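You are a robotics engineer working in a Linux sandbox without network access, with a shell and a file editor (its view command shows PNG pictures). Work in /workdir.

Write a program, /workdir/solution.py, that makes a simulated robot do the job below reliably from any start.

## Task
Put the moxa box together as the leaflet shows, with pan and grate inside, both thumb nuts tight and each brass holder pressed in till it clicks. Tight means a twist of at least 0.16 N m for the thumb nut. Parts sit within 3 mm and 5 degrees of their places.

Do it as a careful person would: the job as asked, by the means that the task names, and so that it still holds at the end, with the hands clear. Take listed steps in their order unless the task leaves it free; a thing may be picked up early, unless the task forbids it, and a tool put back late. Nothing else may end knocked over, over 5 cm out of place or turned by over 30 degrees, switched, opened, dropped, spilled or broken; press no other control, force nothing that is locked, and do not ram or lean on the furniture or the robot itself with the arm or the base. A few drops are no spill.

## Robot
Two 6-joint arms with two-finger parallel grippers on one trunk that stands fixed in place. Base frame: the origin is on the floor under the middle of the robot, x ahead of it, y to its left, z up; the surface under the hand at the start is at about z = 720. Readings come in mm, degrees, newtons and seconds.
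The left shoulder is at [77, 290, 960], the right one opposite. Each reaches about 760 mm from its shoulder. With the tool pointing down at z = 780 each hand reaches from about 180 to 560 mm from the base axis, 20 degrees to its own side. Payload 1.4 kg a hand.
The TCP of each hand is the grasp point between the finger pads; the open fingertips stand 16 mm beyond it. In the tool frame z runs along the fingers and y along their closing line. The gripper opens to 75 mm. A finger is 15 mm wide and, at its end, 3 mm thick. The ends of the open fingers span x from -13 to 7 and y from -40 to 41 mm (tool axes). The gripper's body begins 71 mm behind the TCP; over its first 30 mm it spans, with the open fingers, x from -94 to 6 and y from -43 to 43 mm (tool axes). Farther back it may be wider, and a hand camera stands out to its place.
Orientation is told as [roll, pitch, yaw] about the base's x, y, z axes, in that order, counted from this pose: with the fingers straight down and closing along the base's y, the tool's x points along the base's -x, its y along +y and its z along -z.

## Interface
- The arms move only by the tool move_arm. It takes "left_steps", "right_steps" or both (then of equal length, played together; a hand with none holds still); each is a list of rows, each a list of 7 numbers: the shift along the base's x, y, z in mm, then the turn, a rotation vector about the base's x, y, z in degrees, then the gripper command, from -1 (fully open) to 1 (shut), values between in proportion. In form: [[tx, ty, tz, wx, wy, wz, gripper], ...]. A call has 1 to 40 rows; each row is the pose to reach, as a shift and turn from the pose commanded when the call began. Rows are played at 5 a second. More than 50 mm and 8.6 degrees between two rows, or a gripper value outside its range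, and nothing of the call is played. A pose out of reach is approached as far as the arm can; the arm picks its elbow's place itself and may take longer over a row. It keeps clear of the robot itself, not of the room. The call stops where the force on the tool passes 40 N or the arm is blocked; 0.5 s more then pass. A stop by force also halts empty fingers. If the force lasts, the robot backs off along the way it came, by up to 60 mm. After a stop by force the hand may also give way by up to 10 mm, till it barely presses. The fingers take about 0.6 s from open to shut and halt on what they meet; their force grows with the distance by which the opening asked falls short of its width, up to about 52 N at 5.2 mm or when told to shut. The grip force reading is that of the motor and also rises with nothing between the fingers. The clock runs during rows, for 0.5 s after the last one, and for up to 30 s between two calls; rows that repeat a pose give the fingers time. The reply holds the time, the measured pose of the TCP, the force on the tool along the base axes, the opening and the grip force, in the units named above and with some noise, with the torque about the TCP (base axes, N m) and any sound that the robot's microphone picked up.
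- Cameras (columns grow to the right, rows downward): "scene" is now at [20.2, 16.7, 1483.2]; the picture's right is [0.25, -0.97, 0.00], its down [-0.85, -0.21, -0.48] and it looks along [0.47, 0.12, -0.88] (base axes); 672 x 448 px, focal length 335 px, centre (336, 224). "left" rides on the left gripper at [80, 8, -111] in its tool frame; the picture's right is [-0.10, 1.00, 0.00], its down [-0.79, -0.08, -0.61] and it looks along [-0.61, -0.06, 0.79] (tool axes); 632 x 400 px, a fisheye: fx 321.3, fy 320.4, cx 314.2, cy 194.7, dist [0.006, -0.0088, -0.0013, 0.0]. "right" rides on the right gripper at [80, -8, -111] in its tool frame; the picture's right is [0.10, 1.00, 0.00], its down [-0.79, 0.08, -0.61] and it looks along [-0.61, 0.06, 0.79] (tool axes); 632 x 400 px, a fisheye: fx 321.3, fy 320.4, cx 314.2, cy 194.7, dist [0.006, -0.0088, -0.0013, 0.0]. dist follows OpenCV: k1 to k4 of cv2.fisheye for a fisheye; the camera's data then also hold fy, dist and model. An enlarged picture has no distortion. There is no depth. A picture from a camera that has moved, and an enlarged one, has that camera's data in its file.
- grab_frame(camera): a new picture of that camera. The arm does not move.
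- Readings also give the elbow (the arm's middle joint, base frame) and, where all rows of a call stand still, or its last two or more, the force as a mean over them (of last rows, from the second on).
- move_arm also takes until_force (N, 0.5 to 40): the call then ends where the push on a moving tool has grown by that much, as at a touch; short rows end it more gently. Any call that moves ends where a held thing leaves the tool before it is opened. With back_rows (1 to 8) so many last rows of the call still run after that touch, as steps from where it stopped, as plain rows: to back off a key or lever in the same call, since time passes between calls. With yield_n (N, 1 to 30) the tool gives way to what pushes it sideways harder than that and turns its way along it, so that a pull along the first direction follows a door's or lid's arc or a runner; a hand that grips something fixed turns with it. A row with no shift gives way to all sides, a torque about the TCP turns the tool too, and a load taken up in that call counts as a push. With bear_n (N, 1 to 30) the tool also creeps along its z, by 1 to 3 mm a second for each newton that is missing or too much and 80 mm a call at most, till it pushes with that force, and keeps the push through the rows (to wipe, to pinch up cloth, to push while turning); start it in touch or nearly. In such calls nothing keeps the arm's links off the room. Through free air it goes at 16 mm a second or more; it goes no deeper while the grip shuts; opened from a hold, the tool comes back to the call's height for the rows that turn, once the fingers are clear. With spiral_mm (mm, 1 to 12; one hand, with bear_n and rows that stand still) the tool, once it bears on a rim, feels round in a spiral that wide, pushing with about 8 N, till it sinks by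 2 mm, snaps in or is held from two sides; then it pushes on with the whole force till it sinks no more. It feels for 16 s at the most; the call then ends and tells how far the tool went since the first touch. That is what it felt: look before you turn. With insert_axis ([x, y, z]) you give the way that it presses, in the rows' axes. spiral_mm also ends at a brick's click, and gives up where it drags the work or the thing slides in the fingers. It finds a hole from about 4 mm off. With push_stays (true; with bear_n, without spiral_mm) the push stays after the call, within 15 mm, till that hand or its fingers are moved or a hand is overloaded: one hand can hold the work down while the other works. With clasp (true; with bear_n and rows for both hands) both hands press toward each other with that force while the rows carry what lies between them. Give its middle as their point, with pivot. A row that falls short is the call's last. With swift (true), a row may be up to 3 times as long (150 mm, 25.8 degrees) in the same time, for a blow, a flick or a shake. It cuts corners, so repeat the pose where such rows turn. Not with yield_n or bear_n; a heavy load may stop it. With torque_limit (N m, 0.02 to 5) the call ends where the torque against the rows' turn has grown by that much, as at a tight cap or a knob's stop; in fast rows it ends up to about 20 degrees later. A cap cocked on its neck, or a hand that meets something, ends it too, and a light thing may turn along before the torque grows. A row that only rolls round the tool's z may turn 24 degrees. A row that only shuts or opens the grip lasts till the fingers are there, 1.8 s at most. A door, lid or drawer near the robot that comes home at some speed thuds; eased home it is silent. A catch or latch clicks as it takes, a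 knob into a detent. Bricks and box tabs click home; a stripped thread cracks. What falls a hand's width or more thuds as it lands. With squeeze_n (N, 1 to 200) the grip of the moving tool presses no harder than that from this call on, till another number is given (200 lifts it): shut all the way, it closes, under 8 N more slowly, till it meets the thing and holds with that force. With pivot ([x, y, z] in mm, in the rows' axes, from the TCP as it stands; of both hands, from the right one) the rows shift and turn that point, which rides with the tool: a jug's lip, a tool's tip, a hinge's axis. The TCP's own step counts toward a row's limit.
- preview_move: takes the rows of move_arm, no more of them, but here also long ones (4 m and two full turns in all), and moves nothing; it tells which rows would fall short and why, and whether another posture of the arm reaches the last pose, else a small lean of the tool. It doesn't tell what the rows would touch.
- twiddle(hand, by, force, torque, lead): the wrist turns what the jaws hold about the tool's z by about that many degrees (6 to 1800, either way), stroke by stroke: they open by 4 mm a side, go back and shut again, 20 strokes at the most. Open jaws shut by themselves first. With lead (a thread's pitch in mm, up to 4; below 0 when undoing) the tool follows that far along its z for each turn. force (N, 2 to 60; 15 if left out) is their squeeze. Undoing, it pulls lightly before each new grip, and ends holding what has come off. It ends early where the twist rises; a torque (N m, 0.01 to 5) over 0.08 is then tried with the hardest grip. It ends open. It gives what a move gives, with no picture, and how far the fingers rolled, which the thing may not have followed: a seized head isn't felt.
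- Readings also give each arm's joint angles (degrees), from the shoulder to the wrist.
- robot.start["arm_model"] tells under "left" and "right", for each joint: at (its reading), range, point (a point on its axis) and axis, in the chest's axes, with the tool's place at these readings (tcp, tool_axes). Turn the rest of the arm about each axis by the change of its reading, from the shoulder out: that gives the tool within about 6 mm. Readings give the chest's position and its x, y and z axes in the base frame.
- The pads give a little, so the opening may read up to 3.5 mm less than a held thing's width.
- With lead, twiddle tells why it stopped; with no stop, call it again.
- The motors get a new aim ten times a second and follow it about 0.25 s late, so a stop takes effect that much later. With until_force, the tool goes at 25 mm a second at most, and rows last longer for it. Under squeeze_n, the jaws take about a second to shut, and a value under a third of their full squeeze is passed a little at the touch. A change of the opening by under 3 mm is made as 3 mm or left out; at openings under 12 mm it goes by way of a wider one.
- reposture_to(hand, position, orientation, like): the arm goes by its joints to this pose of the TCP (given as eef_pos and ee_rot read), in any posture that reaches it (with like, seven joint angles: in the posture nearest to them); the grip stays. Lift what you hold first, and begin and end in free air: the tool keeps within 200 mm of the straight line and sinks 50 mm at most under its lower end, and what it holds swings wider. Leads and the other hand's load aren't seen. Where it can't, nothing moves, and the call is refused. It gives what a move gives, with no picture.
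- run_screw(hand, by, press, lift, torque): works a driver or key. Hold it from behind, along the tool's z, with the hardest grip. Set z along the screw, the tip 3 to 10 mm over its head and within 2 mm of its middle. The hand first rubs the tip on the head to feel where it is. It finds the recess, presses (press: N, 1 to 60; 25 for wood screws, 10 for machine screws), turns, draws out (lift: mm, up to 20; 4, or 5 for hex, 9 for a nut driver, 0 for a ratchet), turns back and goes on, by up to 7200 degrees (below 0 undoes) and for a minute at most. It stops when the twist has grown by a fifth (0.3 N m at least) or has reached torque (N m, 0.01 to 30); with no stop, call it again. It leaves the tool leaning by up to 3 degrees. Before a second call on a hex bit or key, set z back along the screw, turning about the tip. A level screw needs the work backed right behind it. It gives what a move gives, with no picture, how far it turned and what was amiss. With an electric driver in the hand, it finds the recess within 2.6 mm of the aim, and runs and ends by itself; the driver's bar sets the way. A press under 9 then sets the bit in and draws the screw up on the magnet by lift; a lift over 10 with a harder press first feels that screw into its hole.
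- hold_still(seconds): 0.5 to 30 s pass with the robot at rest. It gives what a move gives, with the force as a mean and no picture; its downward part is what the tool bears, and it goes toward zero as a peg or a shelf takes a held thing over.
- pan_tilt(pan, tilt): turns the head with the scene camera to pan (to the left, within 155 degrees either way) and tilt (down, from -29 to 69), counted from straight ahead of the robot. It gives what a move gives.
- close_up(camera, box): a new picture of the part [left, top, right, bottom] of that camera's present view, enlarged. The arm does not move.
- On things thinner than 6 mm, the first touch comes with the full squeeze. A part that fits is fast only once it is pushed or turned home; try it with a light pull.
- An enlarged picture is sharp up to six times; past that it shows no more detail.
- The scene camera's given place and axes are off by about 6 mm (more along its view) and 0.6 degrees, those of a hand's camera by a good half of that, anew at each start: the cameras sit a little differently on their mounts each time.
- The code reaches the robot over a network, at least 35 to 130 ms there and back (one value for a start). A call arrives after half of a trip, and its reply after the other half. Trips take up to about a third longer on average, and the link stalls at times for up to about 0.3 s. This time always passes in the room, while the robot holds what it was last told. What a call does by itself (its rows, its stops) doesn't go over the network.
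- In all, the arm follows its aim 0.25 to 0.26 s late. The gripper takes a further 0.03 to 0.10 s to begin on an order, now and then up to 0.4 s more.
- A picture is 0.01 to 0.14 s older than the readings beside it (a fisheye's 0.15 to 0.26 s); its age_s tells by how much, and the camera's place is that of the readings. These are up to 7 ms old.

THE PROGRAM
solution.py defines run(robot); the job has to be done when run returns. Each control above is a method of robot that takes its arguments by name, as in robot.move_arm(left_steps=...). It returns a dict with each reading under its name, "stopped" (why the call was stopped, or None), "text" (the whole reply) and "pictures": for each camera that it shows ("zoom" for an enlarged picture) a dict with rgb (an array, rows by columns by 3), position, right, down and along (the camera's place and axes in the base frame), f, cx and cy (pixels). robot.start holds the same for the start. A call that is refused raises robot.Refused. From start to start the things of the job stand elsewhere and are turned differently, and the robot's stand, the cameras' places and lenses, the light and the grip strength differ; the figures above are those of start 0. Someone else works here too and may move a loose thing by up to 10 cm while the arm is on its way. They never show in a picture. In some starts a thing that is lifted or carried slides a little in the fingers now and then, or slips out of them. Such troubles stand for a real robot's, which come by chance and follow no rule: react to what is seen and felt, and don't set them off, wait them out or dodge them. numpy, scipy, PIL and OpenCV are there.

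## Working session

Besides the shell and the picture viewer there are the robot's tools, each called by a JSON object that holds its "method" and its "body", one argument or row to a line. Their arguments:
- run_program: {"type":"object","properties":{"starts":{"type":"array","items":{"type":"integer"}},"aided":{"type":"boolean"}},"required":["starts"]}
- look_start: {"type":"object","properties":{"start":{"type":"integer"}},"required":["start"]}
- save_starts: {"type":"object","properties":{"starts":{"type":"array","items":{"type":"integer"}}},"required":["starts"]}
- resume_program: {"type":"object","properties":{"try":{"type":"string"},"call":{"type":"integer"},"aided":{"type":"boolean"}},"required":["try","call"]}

Start 0 reads:
time: 0.0
left_eef_pos: [304.0, 136.2, 971.5]
left_ee_rot: [-0.2, 0.1, -0.1]
left_contact_force: [-0.5, -0.2, 0.0]
left_wrist_torque: [0.0, 0.02, -0.02]
left_width: 75.0
left_finger_force: 0.0
left_joint angles: [29.5, 13.0, 0.0, 92.1, 75.0, 89.7, 29.5]
left_elbow: [129.0, 261.0, 1217.0]
right_eef_pos: [299.6, -144.3, 1015.7]
right_ee_rot: [0.2, 0.3, 0.1]
right_contact_force: [-0.4, -0.1, -1.0]
right_wrist_torque: [0.0, 0.01, 0.02]
right_width: 75.0
right_finger_force: 0.2
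right_joint angles: [28.6, 12.0, 0.0, 83.3, 84.9, 89.7, 28.5]
right_elbow: [125.3, -264.2, 1218.0]
chest position: [-0.1, -0.0, 960.0]
chest axes: [[1.0, -0.0002, 0.0], [0.0002, 1.0, 0.0], [0.0, 0.0, 1.0]]
head pan, tilt: [14.2, 61.1]
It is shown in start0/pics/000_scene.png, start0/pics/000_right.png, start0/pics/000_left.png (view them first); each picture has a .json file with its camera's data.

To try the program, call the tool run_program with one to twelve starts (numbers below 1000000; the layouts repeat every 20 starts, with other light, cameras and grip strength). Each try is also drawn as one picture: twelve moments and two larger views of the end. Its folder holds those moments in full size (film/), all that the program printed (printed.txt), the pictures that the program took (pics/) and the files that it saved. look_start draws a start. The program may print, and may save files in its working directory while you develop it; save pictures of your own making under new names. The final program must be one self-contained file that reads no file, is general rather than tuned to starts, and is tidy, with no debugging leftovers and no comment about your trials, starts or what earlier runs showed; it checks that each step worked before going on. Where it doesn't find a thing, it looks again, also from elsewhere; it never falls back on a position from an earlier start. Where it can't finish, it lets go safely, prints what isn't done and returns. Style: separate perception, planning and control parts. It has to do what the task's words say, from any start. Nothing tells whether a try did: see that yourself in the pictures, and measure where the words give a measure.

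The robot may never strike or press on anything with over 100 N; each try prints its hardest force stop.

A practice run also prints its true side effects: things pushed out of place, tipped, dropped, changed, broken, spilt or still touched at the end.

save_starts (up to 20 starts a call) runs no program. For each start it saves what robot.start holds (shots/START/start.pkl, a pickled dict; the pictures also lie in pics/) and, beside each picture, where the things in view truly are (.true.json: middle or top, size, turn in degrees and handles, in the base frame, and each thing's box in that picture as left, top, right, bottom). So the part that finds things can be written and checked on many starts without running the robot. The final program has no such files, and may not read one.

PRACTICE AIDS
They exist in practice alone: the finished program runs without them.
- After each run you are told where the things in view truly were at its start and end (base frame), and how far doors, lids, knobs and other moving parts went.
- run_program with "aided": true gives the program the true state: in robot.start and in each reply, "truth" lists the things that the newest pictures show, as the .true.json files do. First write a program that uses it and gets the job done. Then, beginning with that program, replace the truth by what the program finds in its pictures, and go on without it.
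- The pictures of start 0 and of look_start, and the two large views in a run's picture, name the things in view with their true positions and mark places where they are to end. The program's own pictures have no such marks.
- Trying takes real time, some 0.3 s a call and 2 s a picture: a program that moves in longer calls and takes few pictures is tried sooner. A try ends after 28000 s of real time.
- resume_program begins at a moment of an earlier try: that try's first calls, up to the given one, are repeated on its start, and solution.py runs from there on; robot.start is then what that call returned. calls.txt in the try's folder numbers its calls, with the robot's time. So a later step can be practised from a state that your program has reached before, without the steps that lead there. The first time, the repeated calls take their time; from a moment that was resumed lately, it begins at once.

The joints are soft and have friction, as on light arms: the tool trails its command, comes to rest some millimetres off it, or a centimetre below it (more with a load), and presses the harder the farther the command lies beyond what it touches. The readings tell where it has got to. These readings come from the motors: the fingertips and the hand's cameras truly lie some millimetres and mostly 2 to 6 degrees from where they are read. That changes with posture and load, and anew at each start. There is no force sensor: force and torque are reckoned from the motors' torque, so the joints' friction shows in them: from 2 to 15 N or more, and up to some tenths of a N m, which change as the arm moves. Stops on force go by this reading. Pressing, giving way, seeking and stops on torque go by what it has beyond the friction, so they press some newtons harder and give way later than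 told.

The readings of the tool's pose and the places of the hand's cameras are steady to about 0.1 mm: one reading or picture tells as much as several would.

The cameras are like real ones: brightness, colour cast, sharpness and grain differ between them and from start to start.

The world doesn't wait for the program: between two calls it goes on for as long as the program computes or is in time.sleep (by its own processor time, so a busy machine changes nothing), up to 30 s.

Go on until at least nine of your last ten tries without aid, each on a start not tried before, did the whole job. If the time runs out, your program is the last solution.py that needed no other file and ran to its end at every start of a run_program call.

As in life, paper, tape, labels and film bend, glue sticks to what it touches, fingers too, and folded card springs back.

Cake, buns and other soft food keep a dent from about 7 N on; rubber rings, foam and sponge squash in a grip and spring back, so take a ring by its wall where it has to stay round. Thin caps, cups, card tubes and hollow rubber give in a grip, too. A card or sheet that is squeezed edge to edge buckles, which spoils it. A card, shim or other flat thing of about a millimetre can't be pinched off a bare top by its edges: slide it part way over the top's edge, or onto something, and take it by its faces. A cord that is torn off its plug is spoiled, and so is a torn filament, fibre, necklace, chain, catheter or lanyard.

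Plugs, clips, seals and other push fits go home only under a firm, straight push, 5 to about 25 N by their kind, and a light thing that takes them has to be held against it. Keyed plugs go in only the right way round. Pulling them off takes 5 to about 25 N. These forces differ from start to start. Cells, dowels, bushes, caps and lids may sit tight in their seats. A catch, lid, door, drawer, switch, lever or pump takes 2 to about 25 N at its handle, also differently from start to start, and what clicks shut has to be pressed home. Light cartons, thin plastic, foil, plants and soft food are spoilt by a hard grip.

```bash
cd /workdir; ls -laR . | head -50; cat start0/pics/*.json; nproc; free -g; python3 -c "import numpy, scipy, cv2, PIL; print(numpy.__version__, scipy.__version__, cv2.__version__, PIL.__version__)"; python3 --version
```

```text
.:
total 16
drwxr-xr-x  4 agent agent 4096 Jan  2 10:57 .
drwxr-xr-x 22 root  root  4096 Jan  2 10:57 ..
drwxr-xr-x  2 agent agent 4096 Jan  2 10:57 pics
drwxr-xr-x  3 agent agent 4096 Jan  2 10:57 start0

./pics:
total 8
drwxr-xr-x 2 agent agent 4096 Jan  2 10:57 .
drwxr-xr-x 4 agent agent 4096 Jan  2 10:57 ..

./start0:
total 12
drwxr-xr-x 3 agent agent 4096 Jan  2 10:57 .
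drwxr-xr-x 4 agent agent 4096 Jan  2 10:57 ..
drwxr-xr-x 2 agent agent 4096 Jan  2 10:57 pics

./start0/pics:
total 1068
drwxr-xr-x 2 agent agent   4096 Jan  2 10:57 .
drwxr-xr-x 3 agent agent   4096 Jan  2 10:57 ..
-rw-r--r-- 1 agent agent    271 Jan  1  1970 000_left.json
-rw-r--r-- 1 agent agent 319719 Jan  1  1970 000_left.png
-rw-r--r-- 1 agent agent    268 Jan  1  1970 000_right.json
-rw-r--r-- 1 agent agent 310526 Jan  1  1970 000_right.png
-rw-r--r-- 1 agent agent    193 Jan  1  1970 000_scene.json
-rw-r--r-- 1 agent agent 437710 Jan  1  1970 000_scene.png
{"position": [222.9, 143.6, 1082.7], "right": [0.1009, 0.9949, -0.0022], "down": [0.7879, -0.0786, 0.6107], "along": [0.6074, -0.0633, -0.7919], "f": 321.3, "cx": 314.2, "cy": 194.7, "fy": 320.4, "dist": [0.006, -0.0088, -0.0013, 0.0], "model": "fisheye", "age_s": 0.196}{"position": [219.5, -152.2, 1127.6], "right": [-0.0969, 0.9953, 0.0063], "down": [0.7897, 0.073, 0.6092], "along": [0.6059, 0.0641, -0.793], "f": 321.3, "cx": 314.2, "cy": 194.7, "fy": 320.4, "dist": [0.006, -0.0088, -0.0013, 0.0], "model": "fisheye", "age_s": 0.241}{"position": [20.2, 16.7, 1483.2], "right": [0.2452, -0.9695, 0.0], "down": [-0.8485, -0.2146, -0.4838], "along": [0.469, 0.1186, -0.8752], "f": 335.3, "cx": 336.0, "cy": 224.0, "age_s": 0.053}2
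               total        used        free      shared  buff/cache   available
Mem:               3           0           3           0           0           3
Swap:              0           0           0
2.3.5 1.16.1 4.12.0 12.3.0
Python 3.13.15
```

View /workdir/start0/pics/000_scene.png

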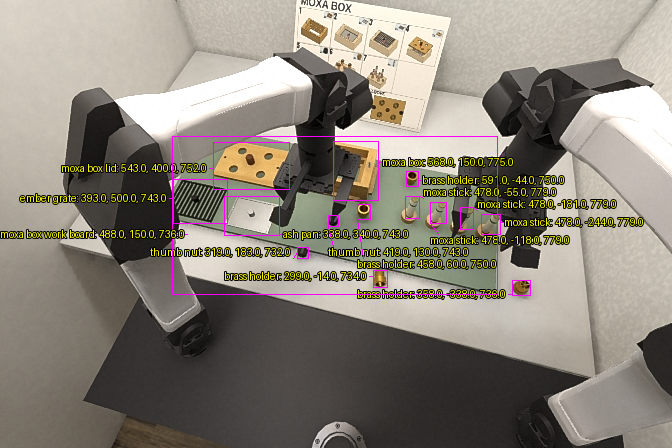

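View /workdir/start0/pics/000_left.png

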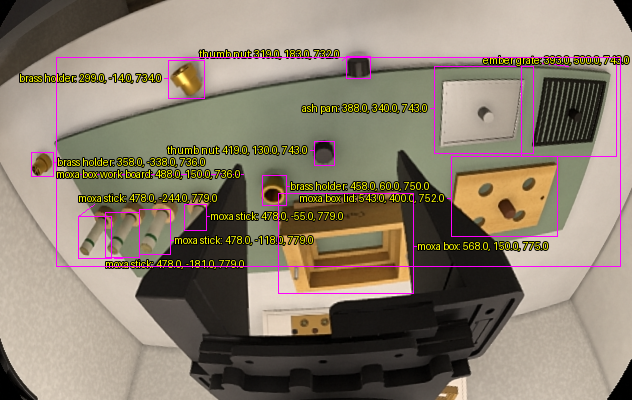

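View /workdir/start0/pics/000_right.png

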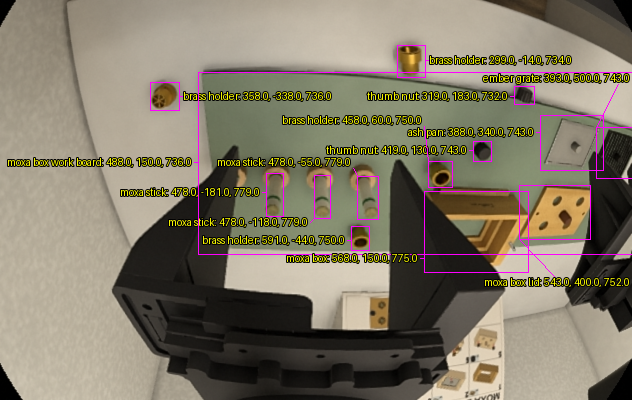

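{"method": "save_starts", "body": {
  "starts": [0,1,2,3,4,5,6,7,8,9,10,11,12,13,14,15,16,17,18,19]
}}

```text
shots/0: start.pkl, pics/000_scene.true.json, pics/000_right.true.json, pics/000_left.true.json
shots/1: start.pkl, pics/000_scene.true.json, pics/000_right.true.json, pics/000_left.true.json
shots/2: start.pkl, pics/000_scene.true.json, pics/000_right.true.json, pics/000_left.true.json
shots/3: start.pkl, pics/000_scene.true.json, pics/000_right.true.json, pics/000_left.true.json
shots/4: start.pkl, pics/000_scene.true.json, pics/000_right.true.json, pics/000_left.true.json
shots/5: start.pkl, pics/000_scene.true.json, pics/000_right.true.json, pics/000_left.true.json
shots/6: start.pkl, pics/000_scene.true.json, pics/000_right.true.json, pics/000_left.true.json
shots/7: start.pkl, pics/000_scene.true.json, pics/000_right.true.json, pics/000_left.true.json
shots/8: start.pkl, pics/000_scene.true.json, pics/000_right.true.json, pics/000_left.true.json
shots/9: start.pkl, pics/000_scene.true.json, pics/000_right.true.json, pics/000_left.true.json
shots/10: start.pkl, pics/000_scene.true.json, pics/000_right.true.json, pics/000_left.true.json
shots/11: start.pkl, pics/000_scene.true.json, pics/000_right.true.json, pics/000_left.true.json
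shots/12: start.pkl, pics/000_scene.true.json, pics/000_right.true.json, pics/000_left.true.json
shots/13: start.pkl, pics/000_scene.true.json, pics/000_right.true.json, pics/000_left.true.json
shots/14: start.pkl, pics/000_scene.true.json, pics/000_right.true.json, pics/000_left.true.json
shots/15: start.pkl, pics/000_scene.true.json, pics/000_right.true.json, pics/000_left.true.json
shots/16: start.pkl, pics/000_scene.true.json, pics/000_right.true.json, pics/000_left.true.json
shots/17: start.pkl, pics/000_scene.true.json, pics/000_right.true.json, pics/000_left.true.json
shots/18: start.pkl, pics/000_scene.true.json, pics/000_right.true.json, pics/000_left.true.json
shots/19: start.pkl, pics/000_scene.true.json, pics/000_right.true.json, pics/000_left.true.json
```

{"method": "look_start", "body": {
  "start": 1
}}

```text
time: 0.0
left_eef_pos: [304.0, 140.0, 971.4]
left_ee_rot: [0.2, 0.0, 0.1]
left_contact_force: [0.4, -0.1, 0.1]
left_wrist_torque: [-0.03, -0.01, 0.02]
left_width: 75.0
left_finger_force: 0.0
left_joint angles: [29.1, 12.5, 0.0, 92.6, 74.9, 90.2, 29.3]
left_elbow: [128.1, 262.1, 1217.9]
right_eef_pos: [298.5, -149.8, 971.2]
right_ee_rot: [0.2, 0.1, -0.1]
right_contact_force: [-0.1, -0.5, 0.3]
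right_wrist_torque: [0.0, -0.04, 0.03]
right_width: 75.0
right_finger_force: 0.0
right_joint angles: [27.9, 10.5, 0.0, 95.2, 74.4, 89.7, 28.0]
right_elbow: [120.1, -267.9, 1220.1]
chest position: [0.1, 0.0, 960.0]
chest axes: [[1.0, -0.0002, 0.0], [0.0002, 1.0, 0.0], [0.0, 0.0, 1.0]]
head pan, tilt: [9.4, 60.1]
pictures: runs/002_start1/pics/000_scene.png, runs/002_start1/pics/000_right.png, runs/002_start1/pics/000_left.png
```

```bash
cd /workdir; ls -R shots/0 runs; cat shots/0/pics/000_scene.true.json; python3 -c "
import pickle
d=pickle.load(open('shots/0/start.pkl','rb'))
for k,v in d.items():
    if k=='pictures':
        for c,p in v.items(): print(c,{kk:(vv if kk!='rgb' else vv.shape) for kk,vv in p.items()})
    else: print(k,repr(v))
"
```

```text
runs:
002_start1

runs/002_start1:
pics

runs/002_start1/pics:
000_left.json
000_left.png
000_right.json
000_right.png
000_scene.json
000_scene.png

shots/0:
pics
start.pkl

shots/0/pics:
000_left.json
000_left.png
000_left.true.json
000_right.json
000_right.png
000_right.true.json
000_scene.json
000_scene.png
000_scene.true.json
{"time_s": 0.0, "things": [{"name": "ash pan", "centre": [388.0, 340.0, 743.0], "size": [118.0, 90.0, 18.0], "yaw": -90.0, "tilt": 0, "foot_top_z": [734.0, 752.0], "box": [224, 196, 279, 235]}, {"name": "ember grate", "centre": [393.0, 500.0, 743.0], "size": [134.0, 106.0, 18.0], "yaw": -90.0, "tilt": 0, "foot_top_z": [734.0, 752.0], "box": [173, 179, 227, 223]}, {"name": "moxa box lid", "centre": [543.0, 400.0, 752.0], "size": [180.0, 128.0, 36.0], "yaw": -90.0, "tilt": 0, "foot_top_z": [734.0, 770.0], "box": [213, 142, 289, 189]}, {"name": "moxa stick", "centre": [478.0, -55.0, 779.0], "size": [18.0, 18.0, 90.0], "yaw": -90.0, "tilt": 0, "foot_top_z": [734.0, 824.0], "box": [405, 196, 419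, 218]}, {"name": "moxa stick", "centre": [478.0, -118.0, 779.0], "size": [18.0, 18.0, 90.0], "yaw": -90.0, "tilt": 0, "foot_top_z": [734.0, 824.0], "box": [430, 202, 446, 223]}, {"name": "moxa stick", "centre": [478.0, -181.0, 779.0], "size": [18.0, 18.0, 90.0], "yaw": -90.0, "tilt": 0, "foot_top_z": [734.0, 824.0], "box": [460, 207, 473, 229]}, {"name": "moxa stick", "centre": [478.0, -244.0, 779.0], "size": [18.0, 18.0, 90.0], "yaw": -90.0, "tilt": 0, "foot_top_z": [734.0, 824.0], "box": [481, 214, 500, 234]}, {"name": "thumb nut", "centre": [419.0, 130.0, 743.0], "size": [25.0, 25.0, 18.0], "yaw": -149.0, "tilt": 0, "foot_top_z": [734.0, 752.0], "box": [328, 215, 338, 226]}, {"name": "thumb nut", "centre": [319.0, 183.0, 732.0], "size": [25.0, 25.0, 18.0], "yaw": 91.0, "tilt": 87, "foot_top_z": [715.0, 749.0], "box": [297, 247, 308, 258]}, {"name": "brass holder", "centre": [591.0, -44.0, 750.0], "size": [31.0, 31.0, 32.0], "yaw": -35.0, "tilt": 0, "foot_top_z": [734.0, 766.0], "box": [406, 171, 418, 186]}, {"name": "brass holder", "centre": [458.0, 60.0, 750.0], "size": [31.0, 31.0, 32.0], "yaw": -62.0, "tilt": 0, "foot_top_z": [734.0, 766.0], "box": [357, 204, 370, 219]}, {"name": "brass holder", "centre": [299.0, -14.0, 734.0], "size": [31.0, 31.0, 32.0], "yaw": -72.0, "tilt": 81, "foot_top_z": [711.0, 756.0], "box": [373, 270, 387, 287]}, {"name": "brass holder", "centre": [358.0, -338.0, 736.0], "size": [31.0, 31.0, 32.0], "yaw": 113.0, "tilt": 180, "foot_top_z": [720.0, 752.0], "box": [512, 280, 530, 295]}, {"name": "moxa box work board", "centre": [488.0, 150.0, 736.0], "size": [860.0, 320.0, 32.0], "yaw": -90.0, "tilt": 0, "foot_top_z": [720.0, 752.0], "box": [172, 136, 497, 294]}, {"name": "moxa box", "centre": [568.0, 150.0, 775.0], "size": [180.0, 128.0, 82.0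], "yaw": -90.0, "tilt": 0, "foot_top_z": [734.0, 816.0], "box": [333, 141, 378, 200]}]}stopped None
text 'time: 0.0\nleft_eef_pos: [304.0, 136.2, 971.5]\nleft_ee_rot: [-0.2, 0.1, -0.1]\nleft_contact_force: [-0.5, -0.2, 0.0]\nleft_wrist_torque: [0.0, 0.02, -0.02]\nleft_width: 75.0\nleft_finger_force: 0.0\nleft_joint angles: [29.5, 13.0, 0.0, 92.1, 75.0, 89.7, 29.5]\nleft_elbow: [129.0, 261.0, 1217.0]\nright_eef_pos: [299.6, -144.3, 1015.7]\nright_ee_rot: [0.2, 0.3, 0.1]\nright_contact_force: [-0.4, -0.1, -1.0]\nright_wrist_torque: [0.0, 0.01, 0.02]\nright_width: 75.0\nright_finger_force: 0.2\nright_joint angles: [28.6, 12.0, 0.0, 83.3, 84.9, 89.7, 28.5]\nright_elbow: [125.3, -264.2, 1218.0]\nchest position: [-0.1, -0.0, 960.0]\nchest axes: [[1.0, -0.0002, 0.0], [0.0002, 1.0, 0.0], [0.0, 0.0, 1.0]]\nhead pan, tilt: [14.2, 61.1]'
time 0.0
left_eef_pos [304.0, 136.2, 971.5]
left_ee_rot [-0.2, 0.1, -0.1]
left_contact_force [-0.5, -0.2, 0.0]
left_wrist_torque [0.0, 0.02, -0.02]
left_width 75.0
left_finger_force 0.0
left_joint angles [29.5, 13.0, 0.0, 92.1, 75.0, 89.7, 29.5]
left_elbow [129.0, 261.0, 1217.0]
right_eef_pos [299.6, -144.3, 1015.7]
right_ee_rot [0.2, 0.3, 0.1]
right_contact_force [-0.4, -0.1, -1.0]
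right_wrist_torque [0.0, 0.01, 0.02]
right_width 75.0
right_finger_force 0.2
right_joint angles [28.6, 12.0, 0.0, 83.3, 84.9, 89.7, 28.5]
right_elbow [125.3, -264.2, 1218.0]
chest position [-0.1, -0.0, 960.0]
chest axes [[1.0, -0.0002, 0.0], [0.0002, 1.0, 0.0], [0.0, 0.0, 1.0]]
head pan, tilt [14.2, 61.1]
scene {'position': array([  20.2,   16.7, 1483.2]), 'right': array([ 0.2452, -0.9695,  0.    ]), 'down': array([-0.8485, -0.2146, -0.4838]), 'along': array([ 0.469 ,  0.1186, -0.8752]), 'f': 335.3, 'cx': 336.0, 'cy': 224.0, 'age_s': 0.053, 'rgb': (448, 672, 3)}
right {'position': array([ 219.5, -152.2, 1127.6]), 'right': array([-0.0969,  0.9953,  0.0063]), 'down': array([0.7897, 0.073 , 0.6092]), 'along': array([ 0.6059,  0.0641, -0.793 ]), 'f': 321.3, 'cx': 314.2, 'cy': 194.7, 'fy': 320.4, 'dist': array([ 0.006 , -0.0088, -0.0013,  0.    ]), 'model': 'fisheye', 'age_s': 0.241, 'rgb': (400, 632, 3)}
left {'position': array([ 222.9,  143.6, 1082.7]), 'right': array([ 0.1009,  0.9949, -0.0022]), 'down': array([ 0.7879, -0.0786,  0.6107]), 'along': array([ 0.6074, -0.0633, -0.7919]), 'f': 321.3, 'cx': 314.2, 'cy': 194.7, 'fy': 320.4, 'dist': array([ 0.006 , -0.0088, -0.0013,  0.    ]), 'model': 'fisheye', 'age_s': 0.196, 'rgb': (400, 632, 3)}
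arm_model {'left': {'at': [29.53, 12.96, 0.0, 92.08, 74.99, 89.75, 29.46], 'range': [[-148.0, 173.0], [-88.0, 118.0], [0.0, 0.0], [2.0, 175.0], [-88.0, 88.0], [2.0, 178.0], [-118.0, 118.0]], 'point': [[60.0, 300.0, -40.9], [77.4, 290.1, 0.0], [77.4, 290.1, 0.0], [128.9, 261.0, 257.3], [348.3, 136.7, 251.7], [382.7, 117.2, 177.7], [348.2, 136.6, 142.4]], 'axis': [[0.0, 0.0, -1.0], [0.4928, 0.8701, 0.0], [0.0, 0.0, 0.0], [0.4928, 0.8701, 0.0], [0.4928, 0.8701, 0.0], [0.8701, -0.4928, -0.0004], [0.0025, 0.0036, 1.0]], 'slides': [False, False, False, False, False, False, False], 'tcp': [303.9, 136.2, 11.5], 'tool_axes': [[-1.0, 0.0012, 0.0025], [0.0012, 1.0, -0.0036], [-0.0025, -0.0036, -1.0]]}, 'right': {'at': [28.61, 11.95, 0.0, 83.31, 84.85, 89.67, 28.51], 'range': [[-148.0, 173.0], [-88.0, 118.0], [0.0, 0.0], [2.0, 175.0], [-88.0, 88.0], [2.0, 178.0], [-118.0, 118.0]], 'point': [[60.0, -300.0, -40.9], [77.5, -290.4, 0.0], [77.5, -290.4, 0.0], [125.5, -264.2, 258.3], [344.6, -144.8, 295.6], [379.1, -126.0, 221.5], [344.3, -144.7, 186.3]], 'axis': [[0.0, 0.0, 1.0], [-0.4788, 0.8779, 0.0], [0.0, 0.0, 0.0], [-0.4788, 0.8779, 0.0], [-0.4788, 0.8779, 0.0], [-0.8779, -0.4788, 0.002], [-0.0046, 0.0042, -1.0]], 'slides': [False, False, False, False, False, False, False], 'tcp': [299.7, -144.3, 55.5], 'tool_axes': [[-1.0, -0.0017, 0.0045], [-0.0017, 1.0, 0.0042], [-0.0046, 0.0042, -1.0]]}}
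```

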